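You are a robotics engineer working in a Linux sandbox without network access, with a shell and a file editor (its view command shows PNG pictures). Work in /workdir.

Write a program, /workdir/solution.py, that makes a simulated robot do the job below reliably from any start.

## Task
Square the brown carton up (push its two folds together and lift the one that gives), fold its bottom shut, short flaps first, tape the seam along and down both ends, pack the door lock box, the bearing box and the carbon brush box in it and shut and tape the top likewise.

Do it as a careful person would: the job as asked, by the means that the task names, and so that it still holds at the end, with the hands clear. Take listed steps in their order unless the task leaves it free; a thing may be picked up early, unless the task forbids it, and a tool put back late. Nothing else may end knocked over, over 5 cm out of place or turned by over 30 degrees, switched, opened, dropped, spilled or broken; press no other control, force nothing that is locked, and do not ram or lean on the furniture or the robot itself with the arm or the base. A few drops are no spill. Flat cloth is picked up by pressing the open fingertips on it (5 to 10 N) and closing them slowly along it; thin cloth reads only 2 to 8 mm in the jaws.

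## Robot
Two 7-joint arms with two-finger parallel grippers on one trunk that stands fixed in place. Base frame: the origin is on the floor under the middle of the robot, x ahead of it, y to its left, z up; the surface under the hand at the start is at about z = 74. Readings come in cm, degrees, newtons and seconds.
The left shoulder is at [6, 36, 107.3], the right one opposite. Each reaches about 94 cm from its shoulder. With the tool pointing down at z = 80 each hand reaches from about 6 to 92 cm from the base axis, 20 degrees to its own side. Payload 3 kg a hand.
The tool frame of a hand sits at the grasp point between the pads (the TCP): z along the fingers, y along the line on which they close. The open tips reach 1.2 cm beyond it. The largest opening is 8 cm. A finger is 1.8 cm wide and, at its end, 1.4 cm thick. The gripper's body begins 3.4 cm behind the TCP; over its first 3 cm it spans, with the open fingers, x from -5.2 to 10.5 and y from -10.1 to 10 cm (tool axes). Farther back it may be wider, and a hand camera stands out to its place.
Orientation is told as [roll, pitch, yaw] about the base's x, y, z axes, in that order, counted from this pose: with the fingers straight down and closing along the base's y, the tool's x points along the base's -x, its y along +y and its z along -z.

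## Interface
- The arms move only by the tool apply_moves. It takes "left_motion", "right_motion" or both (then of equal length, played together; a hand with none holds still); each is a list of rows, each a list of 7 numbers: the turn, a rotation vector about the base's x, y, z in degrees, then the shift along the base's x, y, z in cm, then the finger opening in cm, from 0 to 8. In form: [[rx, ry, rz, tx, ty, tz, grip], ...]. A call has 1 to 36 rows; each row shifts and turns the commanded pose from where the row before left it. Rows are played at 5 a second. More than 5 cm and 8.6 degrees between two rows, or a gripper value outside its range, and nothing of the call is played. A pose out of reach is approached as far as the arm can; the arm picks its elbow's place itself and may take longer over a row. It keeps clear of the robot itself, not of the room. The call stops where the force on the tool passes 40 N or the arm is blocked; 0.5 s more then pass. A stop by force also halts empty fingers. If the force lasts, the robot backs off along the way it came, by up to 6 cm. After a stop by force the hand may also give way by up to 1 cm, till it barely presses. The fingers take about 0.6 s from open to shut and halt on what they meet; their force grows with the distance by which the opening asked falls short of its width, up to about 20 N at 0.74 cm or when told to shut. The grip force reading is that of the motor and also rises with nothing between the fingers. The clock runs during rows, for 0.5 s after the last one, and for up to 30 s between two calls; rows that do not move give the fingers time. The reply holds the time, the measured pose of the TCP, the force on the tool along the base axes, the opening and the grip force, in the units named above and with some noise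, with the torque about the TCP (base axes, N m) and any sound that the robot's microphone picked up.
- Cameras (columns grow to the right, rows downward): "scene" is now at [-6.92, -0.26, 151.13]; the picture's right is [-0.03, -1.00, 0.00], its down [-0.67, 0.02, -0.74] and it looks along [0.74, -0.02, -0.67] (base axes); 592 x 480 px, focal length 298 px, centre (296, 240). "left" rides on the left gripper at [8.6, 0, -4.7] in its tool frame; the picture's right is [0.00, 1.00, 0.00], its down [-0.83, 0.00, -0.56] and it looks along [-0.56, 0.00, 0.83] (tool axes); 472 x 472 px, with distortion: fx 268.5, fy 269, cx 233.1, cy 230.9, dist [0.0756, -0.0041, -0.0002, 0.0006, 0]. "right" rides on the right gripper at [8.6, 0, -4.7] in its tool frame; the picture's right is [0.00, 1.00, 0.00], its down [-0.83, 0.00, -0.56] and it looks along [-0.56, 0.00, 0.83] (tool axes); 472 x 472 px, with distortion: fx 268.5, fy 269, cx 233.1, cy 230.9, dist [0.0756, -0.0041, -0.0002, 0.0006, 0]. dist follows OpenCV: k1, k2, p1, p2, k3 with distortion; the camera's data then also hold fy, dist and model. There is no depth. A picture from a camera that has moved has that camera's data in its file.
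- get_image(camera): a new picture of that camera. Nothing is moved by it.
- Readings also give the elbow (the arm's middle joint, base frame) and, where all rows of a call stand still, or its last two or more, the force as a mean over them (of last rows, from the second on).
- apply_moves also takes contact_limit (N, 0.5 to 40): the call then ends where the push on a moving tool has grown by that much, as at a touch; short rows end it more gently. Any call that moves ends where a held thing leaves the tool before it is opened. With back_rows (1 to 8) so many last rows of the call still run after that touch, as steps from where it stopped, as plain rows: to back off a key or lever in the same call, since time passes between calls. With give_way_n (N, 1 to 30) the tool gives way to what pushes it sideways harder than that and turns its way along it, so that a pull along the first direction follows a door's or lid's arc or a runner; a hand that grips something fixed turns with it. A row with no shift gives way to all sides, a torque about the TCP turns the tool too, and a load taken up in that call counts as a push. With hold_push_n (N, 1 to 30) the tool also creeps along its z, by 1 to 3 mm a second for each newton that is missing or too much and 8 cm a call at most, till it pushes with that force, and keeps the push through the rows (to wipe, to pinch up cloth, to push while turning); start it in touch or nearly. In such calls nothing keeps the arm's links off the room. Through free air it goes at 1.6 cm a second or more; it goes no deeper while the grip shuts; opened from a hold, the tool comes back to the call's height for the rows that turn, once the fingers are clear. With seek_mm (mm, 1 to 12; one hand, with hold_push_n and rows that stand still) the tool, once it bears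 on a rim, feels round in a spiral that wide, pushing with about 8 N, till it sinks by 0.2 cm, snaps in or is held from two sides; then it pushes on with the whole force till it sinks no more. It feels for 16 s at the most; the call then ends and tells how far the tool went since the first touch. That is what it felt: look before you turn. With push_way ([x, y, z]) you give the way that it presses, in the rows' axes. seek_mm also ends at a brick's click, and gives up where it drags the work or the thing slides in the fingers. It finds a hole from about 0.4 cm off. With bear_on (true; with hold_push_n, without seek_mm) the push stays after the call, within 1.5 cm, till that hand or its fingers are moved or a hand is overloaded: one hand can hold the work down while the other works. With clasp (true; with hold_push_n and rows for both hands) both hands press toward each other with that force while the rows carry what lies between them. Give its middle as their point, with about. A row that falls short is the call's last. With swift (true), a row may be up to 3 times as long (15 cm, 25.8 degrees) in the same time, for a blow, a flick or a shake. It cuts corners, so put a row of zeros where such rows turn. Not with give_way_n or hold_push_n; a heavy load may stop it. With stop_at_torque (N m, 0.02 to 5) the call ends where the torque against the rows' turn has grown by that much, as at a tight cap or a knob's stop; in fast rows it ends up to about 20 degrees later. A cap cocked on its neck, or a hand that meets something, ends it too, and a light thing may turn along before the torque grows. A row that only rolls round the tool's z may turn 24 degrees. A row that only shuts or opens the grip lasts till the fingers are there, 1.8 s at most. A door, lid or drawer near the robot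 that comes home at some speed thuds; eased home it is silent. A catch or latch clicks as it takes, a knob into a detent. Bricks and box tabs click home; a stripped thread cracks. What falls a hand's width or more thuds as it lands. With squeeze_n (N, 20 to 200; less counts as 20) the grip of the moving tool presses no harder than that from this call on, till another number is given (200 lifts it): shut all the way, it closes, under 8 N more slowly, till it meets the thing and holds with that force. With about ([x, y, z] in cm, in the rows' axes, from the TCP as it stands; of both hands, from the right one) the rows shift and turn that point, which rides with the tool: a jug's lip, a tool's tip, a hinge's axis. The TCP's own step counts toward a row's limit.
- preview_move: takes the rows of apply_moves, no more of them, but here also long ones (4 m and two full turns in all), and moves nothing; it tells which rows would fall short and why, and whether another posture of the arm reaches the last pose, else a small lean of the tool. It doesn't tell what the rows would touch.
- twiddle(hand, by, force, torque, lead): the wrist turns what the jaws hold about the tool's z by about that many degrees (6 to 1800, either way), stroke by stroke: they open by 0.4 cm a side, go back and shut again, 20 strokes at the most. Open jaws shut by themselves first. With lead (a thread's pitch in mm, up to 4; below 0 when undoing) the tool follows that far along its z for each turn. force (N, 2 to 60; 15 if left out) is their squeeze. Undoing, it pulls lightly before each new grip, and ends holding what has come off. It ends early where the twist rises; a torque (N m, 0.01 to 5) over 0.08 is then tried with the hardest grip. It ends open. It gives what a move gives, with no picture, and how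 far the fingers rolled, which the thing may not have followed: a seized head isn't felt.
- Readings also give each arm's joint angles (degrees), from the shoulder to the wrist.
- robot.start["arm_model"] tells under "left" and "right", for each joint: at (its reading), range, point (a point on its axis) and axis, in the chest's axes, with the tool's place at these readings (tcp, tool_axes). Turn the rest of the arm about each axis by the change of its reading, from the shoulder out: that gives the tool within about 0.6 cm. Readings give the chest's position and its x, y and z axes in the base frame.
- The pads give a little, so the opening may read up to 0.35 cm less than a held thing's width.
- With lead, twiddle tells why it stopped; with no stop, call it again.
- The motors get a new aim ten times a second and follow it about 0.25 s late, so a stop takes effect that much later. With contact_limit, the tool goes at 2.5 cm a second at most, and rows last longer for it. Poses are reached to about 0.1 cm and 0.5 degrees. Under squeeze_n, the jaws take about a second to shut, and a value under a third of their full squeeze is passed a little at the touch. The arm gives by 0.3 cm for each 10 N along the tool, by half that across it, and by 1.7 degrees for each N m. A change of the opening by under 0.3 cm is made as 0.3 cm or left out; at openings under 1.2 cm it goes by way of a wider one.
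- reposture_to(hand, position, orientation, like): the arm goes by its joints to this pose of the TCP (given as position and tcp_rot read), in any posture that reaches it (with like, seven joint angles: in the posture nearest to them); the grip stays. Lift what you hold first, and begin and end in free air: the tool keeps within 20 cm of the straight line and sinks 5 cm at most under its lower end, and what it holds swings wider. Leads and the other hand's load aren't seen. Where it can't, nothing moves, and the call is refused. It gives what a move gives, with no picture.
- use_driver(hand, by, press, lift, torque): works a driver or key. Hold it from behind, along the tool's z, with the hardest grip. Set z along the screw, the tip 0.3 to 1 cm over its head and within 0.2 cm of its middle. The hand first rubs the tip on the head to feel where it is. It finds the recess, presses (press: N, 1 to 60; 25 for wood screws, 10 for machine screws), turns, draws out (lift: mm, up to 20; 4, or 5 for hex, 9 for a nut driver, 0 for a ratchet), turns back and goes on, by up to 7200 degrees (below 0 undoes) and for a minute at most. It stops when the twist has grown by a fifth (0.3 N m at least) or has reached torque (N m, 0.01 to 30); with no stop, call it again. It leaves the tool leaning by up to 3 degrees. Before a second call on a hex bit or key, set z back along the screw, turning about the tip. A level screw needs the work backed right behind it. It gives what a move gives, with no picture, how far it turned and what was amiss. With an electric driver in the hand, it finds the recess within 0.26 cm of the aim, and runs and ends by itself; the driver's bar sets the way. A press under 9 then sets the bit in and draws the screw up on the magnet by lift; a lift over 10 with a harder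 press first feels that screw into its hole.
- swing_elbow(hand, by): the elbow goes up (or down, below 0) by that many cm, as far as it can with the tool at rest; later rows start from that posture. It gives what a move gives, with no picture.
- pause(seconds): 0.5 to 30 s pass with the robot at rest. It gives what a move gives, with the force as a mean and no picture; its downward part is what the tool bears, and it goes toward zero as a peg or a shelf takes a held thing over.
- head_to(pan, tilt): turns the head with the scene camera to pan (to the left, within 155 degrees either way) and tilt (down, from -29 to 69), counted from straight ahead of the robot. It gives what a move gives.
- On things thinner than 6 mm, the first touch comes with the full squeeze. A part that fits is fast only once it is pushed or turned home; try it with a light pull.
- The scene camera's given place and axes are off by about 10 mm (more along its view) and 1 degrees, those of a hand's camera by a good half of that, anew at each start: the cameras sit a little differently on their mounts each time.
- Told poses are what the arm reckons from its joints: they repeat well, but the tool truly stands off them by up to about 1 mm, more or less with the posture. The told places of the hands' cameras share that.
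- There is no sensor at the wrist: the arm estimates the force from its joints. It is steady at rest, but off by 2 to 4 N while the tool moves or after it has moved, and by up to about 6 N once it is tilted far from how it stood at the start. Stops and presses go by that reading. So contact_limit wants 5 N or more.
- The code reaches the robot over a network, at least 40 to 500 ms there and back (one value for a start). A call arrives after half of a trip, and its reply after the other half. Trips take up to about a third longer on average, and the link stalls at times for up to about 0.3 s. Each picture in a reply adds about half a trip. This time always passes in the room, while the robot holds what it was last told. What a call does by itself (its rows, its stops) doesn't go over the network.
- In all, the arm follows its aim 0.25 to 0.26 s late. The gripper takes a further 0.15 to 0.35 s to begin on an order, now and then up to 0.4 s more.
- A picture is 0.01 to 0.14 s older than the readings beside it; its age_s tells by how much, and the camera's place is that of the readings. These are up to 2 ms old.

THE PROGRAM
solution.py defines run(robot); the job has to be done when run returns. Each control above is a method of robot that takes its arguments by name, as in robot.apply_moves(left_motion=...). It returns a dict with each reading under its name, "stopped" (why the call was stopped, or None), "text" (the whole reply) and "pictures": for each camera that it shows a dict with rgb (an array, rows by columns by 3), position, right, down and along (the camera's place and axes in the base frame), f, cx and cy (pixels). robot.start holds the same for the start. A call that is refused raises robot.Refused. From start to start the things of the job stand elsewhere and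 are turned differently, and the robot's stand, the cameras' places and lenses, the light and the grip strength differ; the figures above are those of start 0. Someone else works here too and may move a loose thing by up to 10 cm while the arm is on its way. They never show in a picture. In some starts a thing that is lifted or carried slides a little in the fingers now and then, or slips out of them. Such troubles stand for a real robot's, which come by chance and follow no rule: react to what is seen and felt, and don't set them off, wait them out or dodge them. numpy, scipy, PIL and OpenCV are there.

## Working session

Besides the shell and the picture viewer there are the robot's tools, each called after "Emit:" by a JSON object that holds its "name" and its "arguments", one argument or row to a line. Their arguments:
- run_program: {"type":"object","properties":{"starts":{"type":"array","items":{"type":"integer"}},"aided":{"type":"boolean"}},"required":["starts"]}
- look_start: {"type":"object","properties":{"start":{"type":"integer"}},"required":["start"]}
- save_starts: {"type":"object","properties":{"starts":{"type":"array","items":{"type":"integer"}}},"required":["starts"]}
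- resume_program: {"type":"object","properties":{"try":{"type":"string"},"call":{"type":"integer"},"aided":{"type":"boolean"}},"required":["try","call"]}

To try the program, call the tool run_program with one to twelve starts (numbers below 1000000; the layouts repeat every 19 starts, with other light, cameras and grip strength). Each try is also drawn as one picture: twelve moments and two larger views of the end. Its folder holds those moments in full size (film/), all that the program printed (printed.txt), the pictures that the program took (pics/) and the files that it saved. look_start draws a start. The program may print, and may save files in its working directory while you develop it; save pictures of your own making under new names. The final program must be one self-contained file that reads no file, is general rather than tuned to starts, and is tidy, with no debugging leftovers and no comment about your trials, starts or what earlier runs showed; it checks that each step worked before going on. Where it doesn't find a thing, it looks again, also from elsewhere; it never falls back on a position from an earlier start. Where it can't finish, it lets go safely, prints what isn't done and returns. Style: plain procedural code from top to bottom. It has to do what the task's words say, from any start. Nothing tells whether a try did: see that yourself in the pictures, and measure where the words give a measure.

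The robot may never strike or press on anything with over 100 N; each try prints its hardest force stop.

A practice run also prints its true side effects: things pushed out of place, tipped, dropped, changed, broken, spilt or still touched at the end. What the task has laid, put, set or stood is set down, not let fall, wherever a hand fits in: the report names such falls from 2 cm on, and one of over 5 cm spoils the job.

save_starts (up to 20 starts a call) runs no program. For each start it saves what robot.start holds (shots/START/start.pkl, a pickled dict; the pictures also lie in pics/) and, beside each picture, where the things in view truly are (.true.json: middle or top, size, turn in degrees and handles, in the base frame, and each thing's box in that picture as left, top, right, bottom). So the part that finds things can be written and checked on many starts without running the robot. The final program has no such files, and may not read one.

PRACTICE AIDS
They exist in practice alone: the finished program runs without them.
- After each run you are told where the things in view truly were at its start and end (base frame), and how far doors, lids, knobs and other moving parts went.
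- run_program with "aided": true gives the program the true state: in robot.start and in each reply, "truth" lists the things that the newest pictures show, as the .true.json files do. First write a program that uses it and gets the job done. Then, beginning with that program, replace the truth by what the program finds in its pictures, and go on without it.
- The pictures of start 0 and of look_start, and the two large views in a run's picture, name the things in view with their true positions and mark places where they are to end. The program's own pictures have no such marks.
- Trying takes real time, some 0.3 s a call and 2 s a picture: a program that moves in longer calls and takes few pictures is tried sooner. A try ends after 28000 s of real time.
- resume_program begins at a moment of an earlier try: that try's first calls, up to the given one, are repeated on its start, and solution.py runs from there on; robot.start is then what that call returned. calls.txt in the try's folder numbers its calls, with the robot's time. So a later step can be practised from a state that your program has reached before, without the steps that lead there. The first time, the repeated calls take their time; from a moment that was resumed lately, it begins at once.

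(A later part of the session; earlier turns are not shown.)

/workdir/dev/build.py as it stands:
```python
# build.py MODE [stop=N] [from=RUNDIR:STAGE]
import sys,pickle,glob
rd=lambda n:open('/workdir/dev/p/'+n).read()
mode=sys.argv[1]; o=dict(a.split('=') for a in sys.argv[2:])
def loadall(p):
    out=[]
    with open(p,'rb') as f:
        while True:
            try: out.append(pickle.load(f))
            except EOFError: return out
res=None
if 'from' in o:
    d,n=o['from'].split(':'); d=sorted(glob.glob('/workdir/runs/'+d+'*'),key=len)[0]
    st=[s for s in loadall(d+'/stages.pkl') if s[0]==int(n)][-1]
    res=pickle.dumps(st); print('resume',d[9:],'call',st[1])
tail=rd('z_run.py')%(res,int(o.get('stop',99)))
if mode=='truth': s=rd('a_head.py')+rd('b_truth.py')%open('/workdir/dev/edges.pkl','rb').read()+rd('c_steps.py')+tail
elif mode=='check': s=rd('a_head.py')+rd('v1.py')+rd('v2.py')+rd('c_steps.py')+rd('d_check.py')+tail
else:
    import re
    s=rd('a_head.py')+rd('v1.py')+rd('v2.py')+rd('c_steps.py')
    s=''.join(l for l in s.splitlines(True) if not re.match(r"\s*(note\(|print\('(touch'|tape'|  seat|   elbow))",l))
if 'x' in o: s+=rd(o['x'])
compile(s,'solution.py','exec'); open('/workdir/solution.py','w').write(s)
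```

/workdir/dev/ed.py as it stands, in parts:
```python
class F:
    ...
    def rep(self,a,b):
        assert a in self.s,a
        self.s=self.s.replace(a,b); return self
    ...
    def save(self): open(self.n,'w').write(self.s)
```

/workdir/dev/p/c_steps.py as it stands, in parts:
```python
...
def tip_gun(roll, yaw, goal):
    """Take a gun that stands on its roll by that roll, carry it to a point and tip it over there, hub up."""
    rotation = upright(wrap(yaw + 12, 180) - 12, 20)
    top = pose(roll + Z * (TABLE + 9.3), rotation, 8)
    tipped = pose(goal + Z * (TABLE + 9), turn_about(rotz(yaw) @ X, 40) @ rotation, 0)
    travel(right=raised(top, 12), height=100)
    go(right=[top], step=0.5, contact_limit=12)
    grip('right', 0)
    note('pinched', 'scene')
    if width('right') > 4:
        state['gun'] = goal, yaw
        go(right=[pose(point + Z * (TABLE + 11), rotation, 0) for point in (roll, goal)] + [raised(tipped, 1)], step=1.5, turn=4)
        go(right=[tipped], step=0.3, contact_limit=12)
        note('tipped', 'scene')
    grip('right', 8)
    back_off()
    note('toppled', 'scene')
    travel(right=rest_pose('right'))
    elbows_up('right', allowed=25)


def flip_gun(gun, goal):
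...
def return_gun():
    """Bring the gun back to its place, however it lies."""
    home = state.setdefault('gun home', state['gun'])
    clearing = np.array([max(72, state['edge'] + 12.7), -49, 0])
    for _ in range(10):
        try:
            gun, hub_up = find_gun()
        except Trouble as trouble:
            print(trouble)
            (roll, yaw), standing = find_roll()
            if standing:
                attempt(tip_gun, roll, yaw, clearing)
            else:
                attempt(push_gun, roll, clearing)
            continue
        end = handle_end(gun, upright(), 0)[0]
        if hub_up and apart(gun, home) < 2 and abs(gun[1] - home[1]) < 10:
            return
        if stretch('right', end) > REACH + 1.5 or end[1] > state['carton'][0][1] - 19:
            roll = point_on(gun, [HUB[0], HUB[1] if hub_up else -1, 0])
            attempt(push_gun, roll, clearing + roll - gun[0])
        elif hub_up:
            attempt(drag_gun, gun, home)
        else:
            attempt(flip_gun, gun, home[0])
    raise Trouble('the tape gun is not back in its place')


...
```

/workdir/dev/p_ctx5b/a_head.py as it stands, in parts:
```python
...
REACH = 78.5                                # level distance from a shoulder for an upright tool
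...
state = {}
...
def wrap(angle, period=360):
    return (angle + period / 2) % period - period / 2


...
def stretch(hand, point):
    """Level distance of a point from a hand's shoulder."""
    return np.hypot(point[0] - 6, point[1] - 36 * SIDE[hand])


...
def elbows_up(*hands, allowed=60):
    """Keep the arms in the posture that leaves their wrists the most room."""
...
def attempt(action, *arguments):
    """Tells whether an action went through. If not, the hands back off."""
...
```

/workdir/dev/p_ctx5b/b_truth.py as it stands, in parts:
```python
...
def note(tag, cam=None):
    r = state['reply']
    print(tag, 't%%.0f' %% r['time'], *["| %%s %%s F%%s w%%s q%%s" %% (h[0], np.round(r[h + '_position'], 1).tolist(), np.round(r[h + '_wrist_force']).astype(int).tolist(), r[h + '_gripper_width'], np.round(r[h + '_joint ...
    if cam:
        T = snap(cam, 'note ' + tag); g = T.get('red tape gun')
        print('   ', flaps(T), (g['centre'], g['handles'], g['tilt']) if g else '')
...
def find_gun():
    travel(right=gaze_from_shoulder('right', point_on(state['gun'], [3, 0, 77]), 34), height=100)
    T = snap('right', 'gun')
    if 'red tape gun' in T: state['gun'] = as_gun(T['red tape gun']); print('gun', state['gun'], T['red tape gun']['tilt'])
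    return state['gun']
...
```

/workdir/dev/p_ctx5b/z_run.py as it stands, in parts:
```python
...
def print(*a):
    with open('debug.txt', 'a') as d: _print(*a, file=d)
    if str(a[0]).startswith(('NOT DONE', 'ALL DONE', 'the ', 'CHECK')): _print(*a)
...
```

Emit:
{"name": "resume_program", "arguments": {
  "try": "074_start136",
  "call": 323
}}

```text
start 136: the program ran to its end; ended at 894 s after 46 calls; force stops 0; side effects: none; picture: runs/077_start136/film.png
truly, at the start (base frame, cm): brown carton middle [73.6, -24.6, 74.2], turned -72.0 degrees; door lock box middle [66.7, -6.9, 76.0], turned 143.0 degrees; brown carton inside top [69.4, -26.0, 81.3], turned -72.0 degrees; bearing box middle [67.5, 18.8, 75.0], turned 105.0 degrees; carbon brush box middle [67.4, 3.8, 75.3], turned -88.0 degrees; brown carton back bottom flap middle [69.6, -40.6, 75.1], turned to 0.0 degrees (shut 90.0, open 0.0); brown carton front bottom flap middle [65.4, -27.2, 74.2], turned to 0.0 degrees (shut 90.0, open 0.0); brown carton left bottom flap middle [64.9, -24.2, 74.8], turned to 0.0 degrees (shut 90.0, open 0.0); red tape gun middle [70.5, -57.0, 76.9], turned 12.0 degrees; brown carton back wall middle [77.8, -38.0, 75.1], turned to 178.0 degrees (shut 90.0, open 0.0); brown carton left wall middle [72.7, -21.8, 74.8], turned to 2.0 degrees (shut 90.0, open 0.0); brown carton back top flap middle [86.1, -35.4, 75.1], turned to 0.0 degrees (shut 90.0, open 0.0); brown carton front top flap middle [81.9, -22.0, 74.2], turned to 0.0 degrees (shut 90.0, open 0.0); brown carton left top flap middle [80.6, -19.3, 74.8], turned to 0.0 degrees (shut 90.0, open 0.0)
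truly, at the end (base frame, cm): brown carton middle [63.4, -7.9, 79.2], turned -1.0 degrees; door lock box middle [64.0, -14.0, 76.4], turned 92.0 degrees; brown carton inside top [63.3, -15.1, 74.8], turned -1.0 degrees; bearing box middle [64.0, -14.0, 79.3], turned -178.0 degrees; carbon brush box middle [63.9, -14.0, 81.6], turned 91.0 degrees; red tape gun middle [70.1, -52.2, 76.9], turned -149.0 degrees; leaflet middle [103.0, -30.3, 87.3], turned -94.0 degrees; brown carton front top flap middle [63.4, -11.5, 84.3], turned to 90.3 degrees (shut 90.0, open 0.0); brown carton left top flap middle [57.0, -14.9, 83.9], turned to 90.0 degrees (shut 90.0, open 0.0); brown carton back wall middle [63.9, -22.3, 79.2], turned to 92.7 degrees (shut 90.0, open 0.0); brown carton back top flap middle [63.9, -18.7, 84.3], turned to 90.1 degrees (shut 90.0, open 0.0); brown carton left wall middle [53.5, -15.0, 79.2], turned to 87.3 degrees (shut 90.0, open 0.0)
truly, parts that move: brown carton back bottom flap turns from 90 (shut) to 0 (open) degrees: 0 at the start, 0 to 90.4 on the way, 90 at the end; brown carton front bottom flap turns from 90 (shut) to 0 (open) degrees: 0 at the start, -0.2 to 90.3 on the way, 90 at the end; brown carton left bottom flap turns from 90 (shut) to 0 (open) degrees: 0 at the start, 0 to 165.7 on the way, 89.7 at the end; brown carton back wall turns from 90 (shut) to 0 (open) degrees: 178 at the start, 45 to 178 on the way, 92.7 at the end; brown carton left wall turns from 90 (shut) to 0 (open) degrees: 2 at the start, 2 to 135 on the way, 87.3 at the end; brown carton back top flap turns from 90 (shut) to 0 (open) degrees: 0 at the start, -97.4 to 90.3 on the way, 90.1 at the end; brown carton front top flap turns from 90 (shut) to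 0 (open) degrees: 0 at the start, -99.9 to 90.4 on the way, 90.3 at the end; brown carton left top flap turns from 90 (shut) to 0 (open) degrees: 0 at the start, -97.8 to 166.1 on the way, 90 at the end
CHECK -75 -75.0 home (array([ 67.3275351 , -59.52152164,   0.        ]), 12.331898484645478) (array([ 67.19245588, -59.61338604,   0.        ]), 12.70150260246561) 28
NOT DONE: probe - Trouble('a hand fell 17 cm short of its aim') | line ['probe:1512', 'find_gun:602', 'find:569', 'travel:220', 'go:194']
```

```bash
cd /workdir; cat runs/077_start136/debug.txt | sed 's/| l \[[^|]*| r/| r/' | cut -c1-230
```

```text
# 11 probe call 323 t 785.6
      c324 apply t789.0 | r [64.4, -56.0, 104.5] F[0, 1, 1] w7.99  
  see find tape gun [ 67.6 -59.7] 12.8 share 0.89 [] moved [ 0.1 -0. ]  
  see find tape gun [ 67.3 -59.8] 13.2 share 0.55 [] moved [-0.2 -0.1]  
      c326 apply t792.7 | r [58.3, -61.8, 85.1] F[0, -1, 1] w4.98  
      c327 apply t794.0 | r [58.3, -61.8, 79.1] F[0, 0, 1] w4.98  
      c328 apply t795.9 | r [58.3, -61.8, 76.1] F[0, -1, 2] w4.98  
      c329 apply t797.7 | r [58.3, -61.8, 76.1] F[0, 0, 2] w2.18  
      c330 pause t798.9 | r [58.3, -61.8, 76.1] F[0, -1, 2] w2.18  
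      c331 apply t807.1 | r [69.0, -40.2, 76.1] F[0, 0, 2] w2.18  
      c332 apply t808.1 | r [69.5, -39.8, 76.1] F[-1, 0, 1] w2.18  
      c333 apply t811.0 | r [69.5, -39.8, 88.1] F[0, -1, 1] w4.98  
      c334 apply t814.6 | r [69.1, -49.6, 104.5] F[-1, 1, 0] w7.99  
  see find tape gun [ 72.  -49.4] -75.3 share 0.78 [] moved [-0.  -0.4]  
  see find tape gun [ 70.9 -49.2] -81.2 share 0.32 [] moved [-1.1 -0.2]  
placed t815 | r [69.1, -49.6, 104.5] F[-1, 1, 0] w7.99 q[29, 25, -48, 98, 20, 66, -13] 
   gun None
      c337 apply t817.6 | r [69.0, -50.0, 104.5] F[-1, 0, 2] w7.99  
  see find tape gun [ 71.9 -49.3] -75.2 share 0.75 [] moved [-0.  0.]  
  see find tape gun [ 73.3 -53.3] -75.7 share 0.36 [] moved [ 1.4 -3.9]  
      c339 apply t822.1 | r [69.5, -40.1, 85.0] F[0, 0, 2] w4.98  
      c340 apply t823.5 | r [69.4, -40.1, 79.1] F[0, 1, 0] w4.98  
      c341 apply t825.5 | r [69.5, -40.1, 76.1] F[-1, 0, 1] w4.98  
      c342 apply t827.2 | r [69.5, -40.1, 76.0] F[-1, 0, 0] w2.21  
      c343 pause t828.4 | r [69.5, -40.1, 76.0] F[-1, 0, 1] w2.18  
      c344 apply t836.4 | r [58.1, -61.5, 76.1] F[0, 1, 3] w2.18  
      c345 apply t839.4 | r [58.0, -61.5, 88.1] F[0, -1, 0] w4.98  
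      c346 apply t842.1 | r [64.2, -55.7, 104.4] F[0, 0, 0] w7.99  
  see find tape gun [ 67.2 -59.6] 12.7 share 0.84 [] moved [-0.1 -0.1]  
  see find tape gun [ 66.9 -59.9] 12.3 share 0.63 [] moved [-0.4 -0.3]  
returned t842 | r [64.2, -55.7, 104.4] F[0, 0, 0] w7.99 q[25, 18, -48, 106, 15, 62, -10] 
   gun None
CHECK -75 -75.0 home (array([ 67.3275351 , -59.52152164,   0.        ]), 12.331898484645478) (array([ 67.19245588, -59.61338604,   0.        ]), 12.70150260246561) 28
      c349 apply t845.1 | r [64.0, -55.8, 104.5] F[0, 0, 0] w7.99  
  see find tape gun [ 67.2 -59.6] 12.6 share 0.85 [] moved [ 0. -0.]  
  see find tape gun [ 66.9 -59.6] 14.0 share 0.51 [] moved [-0.3  0. ]  
      c351 apply t848.9 | r [57.9, -61.7, 85.1] F[0, -1, 0] w4.98  
      c352 apply t850.2 | r [57.9, -61.7, 79.1] F[1, 0, 0] w4.98  
      c353 apply t852.2 | r [57.9, -61.7, 76.1] F[0, 0, 1] w4.98  
      c354 apply t854.2 | r [57.9, -61.7, 76.1] F[0, 0, 1] w2.18  
      c355 pause t855.4 | r [57.9, -61.7, 76.1] F[0, 1, 1] w2.18  
      c356 apply t863.4 | r [69.4, -40.2, 76.1] F[0, 0, 1] w2.18  
      c357 apply t864.3 | r [69.9, -39.8, 76.0] F[-1, 0, -1] w2.18  
      c358 apply t867.3 | r [69.9, -39.8, 88.1] F[-1, 0, 0] w4.98  
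      c359 apply t871.0 | r [68.9, -49.7, 104.5] F[0, 0, 1] w7.99  
  see find tape gun [ 71.9 -49.3] -77.6 share 0.74 [] moved [-0.1 -0.3]  
  see find tape gun [ 70.9 -49.1] -82.6 share 0.31 [] moved [-1.1 -0.1]  
      c361 apply t875.5 | r [69.9, -40.0, 85.1] F[0, 0, 1] w4.98  
      c362 apply t876.6 | r [69.9, -40.1, 79.1] F[0, 0, 2] w4.98  
      c363 apply t878.6 | r [69.9, -40.0, 76.1] F[-1, 0, 0] w4.98  
      c364 apply t880.5 | r [69.9, -40.0, 76.1] F[-1, 1, 0] w2.18  
      c365 pause t881.8 | r [69.9, -40.0, 76.1] F[0, 0, 0] w2.18  
      c366 apply t888.7 | r [80.2, -44.2, 76.1] F[-1, -1, 1] w2.18  
      c367 apply t891.8 | r [80.3, -44.2, 88.1] F[-1, -1, 0] w4.98  
      c368 apply t893.5 | r [80.2, -44.2, 98.0] F[0, 1, 0] w4.98  
NOT DONE: probe - Trouble('a hand fell 17 cm short of its aim') | line ['probe:1512', 'find_gun:602', 'find:569', 'travel:220', 'go:194']
trouble t894 | r [80.2, -44.2, 98.0] F[0, 1, 0] w4.98 q[34, 78, -89, 66, 78, 94, 119] 
   gun None
```

```bash
cd /workdir/dev; python - <<'E'
from ed import F
f=F('c_steps.py')
f.rep("""            return
        if stretch('right', end) > REACH + 1.5""","""            return
        elbows_up('right', allowed=25)
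        if stretch('right', end) > REACH + 1.5""")
f.save()
E
cat > p/x7.py <<'E'

def probe():
    clearing = np.array([max(72, state['edge'] + 12.7), -49, 0])
    for goals in ((-97,), (100, 145), (100, 172), (100, 160, 250)):
        for yaw in goals:
            for _ in range(2):
                gun, up = find_gun()
                if abs(wrap(gun[1] - yaw)) < 6: break
                elbows_up('right', allowed=25)
                attempt(drag_gun, gun, (clearing, gun[1] + wrap(yaw - gun[1]))); note('dragged')
        note('placed'); t = state['reply']['time']
        return_gun(); note('returned'); print('CHECK', yaw, np.round(gun[1]), 'home', state['gun home'], state['gun'], round(state['reply']['time'] - t))
_let_go = let_go
def let_go(*a):
    note('end of drag'); _let_go(*a)
_grip_gun = grip_gun
def grip_gun(*a):
    r = _grip_gun(*a); note('start of drag'); return r
STEPS = STEPS[:11] + (('probe', probe, ()),)
E
python build.py check x=x7.py from=074_start136:11
```

```text
resume runs/074_start136 call 323
```

Emit:
{"name": "resume_program", "arguments": {
  "try": "074_start136",
  "call": 323
}}

```text
start 136: the program ran to its end; ended at 1242 s after 180 calls; force stops 0; side effects: none; picture: runs/078_start136/film.png
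truly, at the start (base frame, cm): brown carton middle [73.6, -24.6, 74.2], turned -72.0 degrees; door lock box middle [66.7, -6.9, 76.0], turned 143.0 degrees; brown carton inside top [69.4, -26.0, 81.3], turned -72.0 degrees; bearing box middle [67.5, 18.8, 75.0], turned 105.0 degrees; carbon brush box middle [67.4, 3.8, 75.3], turned -88.0 degrees; brown carton back bottom flap middle [69.6, -40.6, 75.1], turned to 0.0 degrees (shut 90.0, open 0.0); brown carton front bottom flap middle [65.4, -27.2, 74.2], turned to 0.0 degrees (shut 90.0, open 0.0); brown carton left bottom flap middle [64.9, -24.2, 74.8], turned to 0.0 degrees (shut 90.0, open 0.0); red tape gun middle [70.5, -57.0, 76.9], turned 12.0 degrees; brown carton back wall middle [77.8, -38.0, 75.1], turned to 178.0 degrees (shut 90.0, open 0.0); brown carton left wall middle [72.7, -21.8, 74.8], turned to 2.0 degrees (shut 90.0, open 0.0); brown carton back top flap middle [86.1, -35.4, 75.1], turned to 0.0 degrees (shut 90.0, open 0.0); brown carton front top flap middle [81.9, -22.0, 74.2], turned to 0.0 degrees (shut 90.0, open 0.0); brown carton left top flap middle [80.6, -19.3, 74.8], turned to 0.0 degrees (shut 90.0, open 0.0)
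truly, at the end (base frame, cm): brown carton middle [63.4, -7.9, 79.2], turned -1.0 degrees; brown carton back top flap middle [63.9, -18.7, 84.3], turned to 90.1 degrees (shut 90.0, open 0.0); brown carton left top flap middle [57.0, -14.9, 83.9], turned to 90.0 degrees (shut 90.0, open 0.0); brown carton back wall middle [63.9, -22.3, 79.2], turned to 92.7 degrees (shut 90.0, open 0.0); brown carton left wall middle [53.5, -15.0, 79.2], turned to 87.3 degrees (shut 90.0, open 0.0); red tape gun middle [70.4, -56.9, 76.9], turned 13.0 degrees
truly, parts that move: brown carton back bottom flap turns from 90 (shut) to 0 (open) degrees: 0 at the start, 0 to 0 on the way, 0 at the end; brown carton front bottom flap turns from 90 (shut) to 0 (open) degrees: 0 at the start, 0 to 0 on the way, 0 at the end; brown carton left bottom flap turns from 90 (shut) to 0 (open) degrees: 0 at the start, 0 to 0 on the way, 0 at the end; brown carton back wall turns from 90 (shut) to 0 (open) degrees: 178 at the start, 92.7 to 178 on the way, 92.7 at the end; brown carton left wall turns from 90 (shut) to 0 (open) degrees: 2 at the start, 2 to 87.3 on the way, 87.3 at the end; brown carton back top flap turns from 90 (shut) to 0 (open) degrees: 0 at the start, 0 to 90.1 on the way, 90.1 at the end; brown carton front top flap turns from 90 (shut) to 0 (open) degrees: 0 at the start, 0 to 90.3 on the way, 90.3 at the end; brown carton left top flap turns from 90 (shut) to 0 (open) degrees: 0 at the start, 0 to 90 on the way, 90 at the end
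CHECK -97 -78.0 home (array([ 67.3275351 , -59.52152164,   0.        ]), 12.331898484645478) (array([ 67.46264179, -59.5729985 ,   0.        ]), 12.641581685875309) 48
CHECK 145 146.0 home (array([ 67.3275351 , -59.52152164,   0.        ]), 12.331898484645478) (array([ 67.32923326, -59.58086947,   0.        ]), 12.820644548845564) 53
CHECK 172 172.0 home (array([ 67.3275351 , -59.52152164,   0.        ]), 12.331898484645478) (array([ 67.5971316 , -59.76462439,   0.        ]), 12.756798398713926) 51
CHECK 250 -110.0 home (array([ 67.3275351 , -59.52152164,   0.        ]), 12.331898484645478) (array([ 67.41138753, -59.46820969,   0.        ]), 12.933640214822248) 51
ALL DONE 1242.0
```

```bash
cd /workdir; cat runs/078_start136/debug.txt | sed 's/| l \[[^|]*| r/| r/' | grep -v "^      c.*[0-9]  $" | cut -c1-200
```

```text
# 11 probe call 323 t 785.6
  see find tape gun [ 67.6 -59.8] 12.3 share 0.84 [] moved [ 0.1 -0.1]  
  see find tape gun [ 67.2 -59.5] 15.1 share 0.51 [] moved [-0.3  0.2]  
start of drag t799 | r [58.3, -61.7, 76.1] F[-2, -1, 0] w2.18 q[-18, 36, -6, 121, 36, 16, -69] 
end of drag t808 | r [70.0, -39.7, 76.0] F[-2, 0, 1] w2.18 q[40, 56, -43, 104, 42, 37, 55] 
dragged t811 | r [70.0, -39.6, 88.1] F[0, -1, 1] w4.98 q[46, 44, -53, 107, 33, 45, 58] 
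  see find tape gun [ 72.  -49.3] -78.0 share 0.77 [] moved [-0.  -0.3]  
  see find tape gun [ 70.8 -49. ] -84.6 share 0.31 [] moved [-1.2 -0. ]  
   elbow right [29.3, 25.3, -48.8, 97.8, 20.7, 66.2, -12.9] [-13.2, 18.0, 0.8, 98.2, -0.1, 63.8, 0.2] [23.23, -39.91, 134.79] 818.5
start of drag t828 | r [70.0, -40.0, 76.1] F[0, 1, 0] w2.18 q[1, 43, -4, 104, 5, 33, 71] 
end of drag t832 | r [73.1, -39.5, 76.0] F[-1, -1, 0] w2.18 q[4, 48, -8, 96, 10, 37, 88] 
dragged t836 | r [73.2, -39.5, 88.0] F[0, 0, 1] w4.98 q[6, 35, -10, 98, 8, 48, 89] 
placed t836 | r [73.2, -39.5, 88.0] F[0, 0, 1] w4.98 q[6, 35, -10, 98, 8, 48, 89] 
  see find tape gun [ 72.  -49.1] -96.7 share 0.81 [] moved [-0.  -0.1]  
  see find tape gun [ 70.9 -48.1] -104.6 share 0.29 [] moved [-1.1  0.9]  
start of drag t852 | r [73.0, -39.8, 76.1] F[1, 0, 1] w2.18 q[4, 48, -8, 96, 11, 37, 87] 
end of drag t859 | r [57.8, -58.5, 76.1] F[-1, 0, 4] w2.18 q[-32, 35, 7, 122, -10, 24, -10] 
  see find tape gun [ 66.7 -59.7] -6.5 share 0.90 [] moved [-0.6 -0.1]  
  see find tape gun [ 66.6 -59.7] -6.2 share 0.74 [] moved [-0.8 -0.1]  
start of drag t874 | r [57.3, -58.6, 76.0] F[0, 0, 2] w2.18 q[-34, 34, 8, 129, -6, 7, -16] 
end of drag t878 | r [58.0, -61.6, 76.1] F[-1, 0, 0] w2.18 q[-46, 37, 17, 124, -11, 12, -35] 
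  see find tape gun [ 67.5 -59.6] 12.6 share 0.85 [] moved [ 0.1 -0.1]  
  see find tape gun [ 67.2 -60. ] 11.8 share 0.59 [] moved [-0.2 -0.5]  
returned t884 | r [64.3, -55.8, 104.5] F[0, 0, 1] w7.99 q[-43, 14, 26, 105, -7, 62, 5] 
CHECK -97 -78.0 home (array([ 67.3275351 , -59.52152164,   0.        ]), 12.331898484645478) (array([ 67.46264179, -59.5729985 ,   0.        ]), 12.641581685875309) 48
  see find tape gun [ 67.4 -59.6] 12.7 share 0.86 [] moved [-0. -0.]  
  see find tape gun [ 67.2 -60. ] 12.0 share 0.57 [] moved [-0.3 -0.4]  
   elbow right [-43.2, 14.2, 26.5, 105.7, -7.2, 61.5, 4.8] [-18.9, 12.9, 0.1, 105.7, 0.2, 61.2, -0.1] [20.29, -40.89, 136.29] 888.9
start of drag t898 | r [58.1, -61.7, 76.1] F[-1, -1, 1] w2.18 q[-32, 36, 6, 123, 16, 13, -55] 
end of drag t905 | r [73.6, -58.3, 76.1] F[-1, -1, 2] w2.18 q[-36, 59, 21, 77, -10, 53, -117] 
dragged t908 | r [73.6, -58.3, 88.0] F[0, -1, -1] w4.98 q[-38, 47, 23, 80, -8, 62, -116] 
  see find tape gun [ 71.8 -48.9] 100.3 share 0.89 [] moved [-0.2  0.1]  
  see find tape gun [ 70.6 -49.9] 108.8 share 0.38 [] moved [-1.4 -0.9]  
  see find tape gun [ 71.8 -48.9] 100.2 share 0.89 [] moved [-0. -0.]  
  see find tape gun [ 70.6 -50. ] 109.2 share 0.31 [] moved [-1.2 -1. ]  
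start of drag t927 | r [73.5, -58.3, 76.2] F[-1, 1, 0] w2.21 q[-33, 55, 18, 84, -21, 45, -107] 
end of drag t932 | r [79.8, -54.5, 76.2] F[-1, 0, 0] w2.18 q[-29, 67, 25, 63, -28, 55, -148] 
dragged t935 | r [79.8, -54.6, 88.1] F[-1, 0, 0] w4.98 q[-31, 55, 27, 68, -25, 63, -148] 
  see find tape gun [ 71.8 -49. ] 145.5 share 0.90 [] moved [-0.2 -0. ]  
  see find tape gun [ 80.8 -55.3] -35.6 share 0.72 [] moved [ 8.8 -6.3]  
placed t941 | r [64.2, -48.0, 104.5] F[-1, 0, 0] w7.99 q[-24, 10, 13, 111, -3, 60, 2] 
  see find tape gun [ 71.9 -49. ] 145.6 share 0.90 [] moved [0. 0.]  
  see find tape gun [ 80.8 -55.4] 323.8 share 0.72 [] moved [ 9.  -6.3]  
start of drag t957 | r [79.8, -54.3, 76.2] F[-1, 1, 1] w2.18 q[-30, 67, 25, 64, -28, 55, -148] 
end of drag t964 | r [62.0, -67.4, 76.2] F[-2, 1, 2] w2.18 q[-39, 44, 10, 104, -13, 34, -77] 
  see find tape gun [ 67.3 -59.6] 56.0 share 0.92 [] moved [-0.1 -0.1]  
  see find tape gun [ 68.6 -56. ] 58.8 share 0.41 [] moved [1.2 3.5]  
start of drag t982 | r [62.0, -67.5, 76.1] F[-1, 0, 2] w2.18 q[-40, 44, 10, 103, -13, 34, -77] 
end of drag t987 | r [58.1, -61.6, 76.1] F[0, 0, 1] w2.18 q[-29, 36, 2, 118, -3, 25, -37] 
  see find tape gun [ 67.3 -59.6] 12.8 share 0.85 [] moved [ 0.  -0.1]  
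  see find tape gun [ 67.  -59.8] 13.0 share 0.54 [] moved [-0.3 -0.2]  
returned t993 | r [64.2, -55.8, 104.5] F[0, 1, 1] w7.99 q[-22, 13, 3, 106, -1, 62, 1] 
CHECK 145 146.0 home (array([ 67.3275351 , -59.52152164,   0.        ]), 12.331898484645478) (array([ 67.32923326, -59.58086947,   0.        ]), 12.820644548845564) 53
  see find tape gun [ 67.3 -59.6] 12.7 share 0.80 [] moved [-0.1 -0. ]  
  see find tape gun [ 67.1 -59.9] 12.1 share 0.54 [] moved [-0.3 -0.4]  
start of drag t1006 | r [58.0, -61.6, 76.1] F[-1, 0, 1] w2.18 q[-33, 36, 7, 124, 12, 13, -53] 
end of drag t1013 | r [73.7, -58.3, 76.1] F[-2, 0, 4] w2.18 q[-36, 59, 22, 77, -12, 53, -116] 
dragged t1016 | r [73.6, -58.3, 88.0] F[0, 0, 0] w4.98 q[-38, 47, 25, 80, -10, 62, -115] 
  see find tape gun [ 71.8 -48.8] 100.4 share 0.89 [] moved [-0.2  0.2]  
  see find tape gun [ 70.7 -49.7] 108.8 share 0.34 [] moved [-1.3 -0.7]  
  see find tape gun [ 71.8 -48.8] 100.3 share 0.89 [] moved [-0. -0.]  
  see find tape gun [ 70.6 -49.8] 108.8 share 0.35 [] moved [-1.2 -1. ]  
start of drag t1035 | r [73.5, -58.2, 76.1] F[-2, 0, 1] w2.21 q[-34, 56, 20, 84, -24, 45, -106] 
end of drag t1041 | r [81.5, -50.4, 76.1] F[0, 0, 1] w2.18 q[-28, 71, 30, 59, -34, 59, -170] 
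dragged t1044 | r [81.5, -50.3, 88.0] F[-1, 1, 0] w4.98 q[-31, 58, 33, 64, -31, 66, -170] 
  see find tape gun [ 71.8 -49.1] 172.4 share 0.92 [] moved [-0.2 -0.1]  
  see find tape gun [ 86.7 -51.1] 352.2 share 0.88 [] moved [14.7 -2.1]  
placed t1051 | r [64.4, -49.2, 104.5] F[-1, 0, 1] w7.99 q[-26, 10, 14, 110, -3, 60, 2] 
  see find tape gun [ 71.9 -49.1] 172.5 share 0.91 [] moved [ 0. -0.]  
  see find tape gun [ 86.7 -51.1] 352.4 share 0.88 [] moved [14.9 -1.9]  
start of drag t1063 | r [81.3, -50.3, 76.0] F[0, 1, 1] w2.18 q[-17, 66, 9, 61, -11, 54, 1] 
end of drag t1071 | r [66.1, -68.9, 76.0] F[0, 1, 1] w2.18 q[-24, 49, -5, 92, 7, 39, 65] 
  see find tape gun [ 67.1 -59.7] 82.7 share 0.92 [] moved [-0.2 -0.2]  
  see find tape gun [ 65.8 -60.3] 90.8 share 0.28 [] moved [-1.5 -0.8]  
start of drag t1090 | r [66.0, -69.3, 76.0] F[-1, 1, 1] w2.18 q[-38, 50, 10, 91, -12, 40, -105] 
end of drag t1096 | r [58.2, -61.7, 76.0] F[-1, 1, 1] w2.18 q[-23, 36, -3, 118, 5, 25, -42] 
  see find tape gun [ 67.6 -59.8] 12.8 share 0.89 [] moved [ 0.3 -0.2]  
  see find tape gun [ 67.4 -60.2] 11.1 share 0.57 [] moved [ 0.1 -0.7]  
returned t1102 | r [64.2, -55.7, 104.6] F[0, 0, 1] w7.99 q[-14, 13, -5, 106, 2, 62, -1] 
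CHECK 172 172.0 home (array([ 67.3275351 , -59.52152164,   0.        ]), 12.331898484645478) (array([ 67.5971316 , -59.76462439,   0.        ]), 12.756798398713926) 51
  see find tape gun [ 67.6 -59.7] 12.6 share 0.85 [] moved [0. 0.]  
  see find tape gun [ 67.2 -59.6] 15.0 share 0.47 [] moved [-0.4  0.2]  
start of drag t1114 | r [58.4, -61.8, 76.1] F[-1, 1, 0] w2.18 q[-30, 36, 4, 122, 21, 14, -59] 
end of drag t1121 | r [73.7, -58.4, 76.2] F[-2, 2, 2] w2.18 q[-33, 58, 18, 76, -7, 53, -119] 
dragged t1124 | r [73.7, -58.4, 88.0] F[-1, 1, -2] w4.98 q[-35, 47, 20, 79, -5, 62, -118] 
  see find tape gun [ 71.9 -49. ] 100.4 share 0.88 [] moved [-0.1 -0. ]  
  see find tape gun [ 70.6 -50.1] 109.5 share 0.34 [] moved [-1.4 -1.1]  
  see find tape gun [ 71.9 -49. ] 100.3 share 0.86 [] moved [0. 0.]  
  see find tape gun [ 70.6 -50. ] 109.3 share 0.31 [] moved [-1.2 -1. ]  
start of drag t1144 | r [73.6, -58.4, 76.1] F[0, 0, 0] w2.21 q[-30, 55, 14, 84, -17, 44, -109] 
end of drag t1150 | r [80.9, -52.3, 76.2] F[-1, 1, 1] w2.18 q[-27, 68, 24, 61, -27, 56, -162] 
dragged t1153 | r [81.0, -52.3, 88.1] F[-2, 0, 0] w4.98 q[-29, 56, 26, 65, -24, 64, -162] 
  see find tape gun [ 71.8 -49.1] 160.4 share 0.89 [] moved [-0.2 -0.1]  
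  see find tape gun [ 82.1 -52.8] -20.4 share 0.79 [] moved [10.1 -3.8]  
  see find tape gun [ 71.8 -49.1] 160.3 share 0.89 [] moved [-0.  -0.1]  
  see find tape gun [ 82.  -52.9] -20.2 share 0.78 [] moved [10.2 -3.8]  
start of drag t1172 | r [80.7, -52.3, 76.0] F[0, 1, 0] w2.21 q[-14, 65, 3, 62, -3, 53, 9] 
end of drag t1179 | r [75.2, -40.1, 76.1] F[0, 0, 2] w2.18 q[-20, 53, 20, 89, -24, 42, -60] 
dragged t1182 | r [75.1, -40.1, 88.0] F[-1, 1, 0] w4.98 q[-23, 40, 23, 92, -19, 52, -62] 
  see find tape gun [ 71.9 -49.1] 250.0 share 0.86 [] moved [-0.1 -0.1]  
  see find tape gun [ 77.6 -35.5] 422.6 share 0.36 [] moved [ 5.6 13.5]  
placed t1186 | r [67.7, -50.4, 104.5] F[0, -1, 1] w7.99 q[-24, 16, 12, 101, -4, 63, 2] 
  see find tape gun [ 71.8 -49.2] -109.9 share 0.83 [] moved [-0. -0.]  
  see find tape gun [ 71.1 -47.9] -117.3 share 0.36 [] moved [-0.7  1.2]  
start of drag t1200 | r [75.1, -40.1, 76.1] F[-2, 1, 1] w2.18 q[-20, 53, 19, 89, -23, 42, -60] 
end of drag t1208 | r [58.5, -56.2, 76.1] F[-1, 2, 2] w2.18 q[-58, 42, 34, 119, -44, 32, -151] 
  see find tape gun [ 67.  -59.4] -19.8 share 0.92 [] moved [-0.3  0.1]  
  see find tape gun [ 66.8 -59.4] -19.6 share 0.83 [] moved [-0.5  0.1]  
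   elbow right [-49.1, 17.4, 32.6, 102.7, -10.3, 62.8, 6.8] [-19.1, 14.9, -0.6, 102.9, 0.1, 62.0, 0.0] [21.21, -41.3, 135.71] 1220.2
start of drag t1229 | r [58.0, -56.1, 76.2] F[0, 0, 1] w2.18 q[-21, 33, 0, 130, 3, 6, -4] 
end of drag t1232 | r [58.0, -61.4, 76.2] F[-2, 0, 2] w2.18 q[-45, 37, 16, 124, -7, 12, -38] 
  see find tape gun [ 67.4 -59.5] 12.9 share 0.87 [] moved [0.1 0.1]  
  see find tape gun [ 67.  -59.6] 13.5 share 0.60 [] moved [-0.3 -0.1]  
returned t1238 | r [64.2, -55.7, 104.5] F[-1, 1, 0] w7.99 q[-40, 14, 24, 106, -6, 62, 5] 
CHECK 250 -110.0 home (array([ 67.3275351 , -59.52152164,   0.        ]), 12.331898484645478) (array([ 67.41138753, -59.46820969,   0.        ]), 12.933640214822248) 51
ALL DONE 1242.0
```

```bash
cd /workdir/dev; cp -r p p_ctx6; python build.py check
```

```text
(no output)
```

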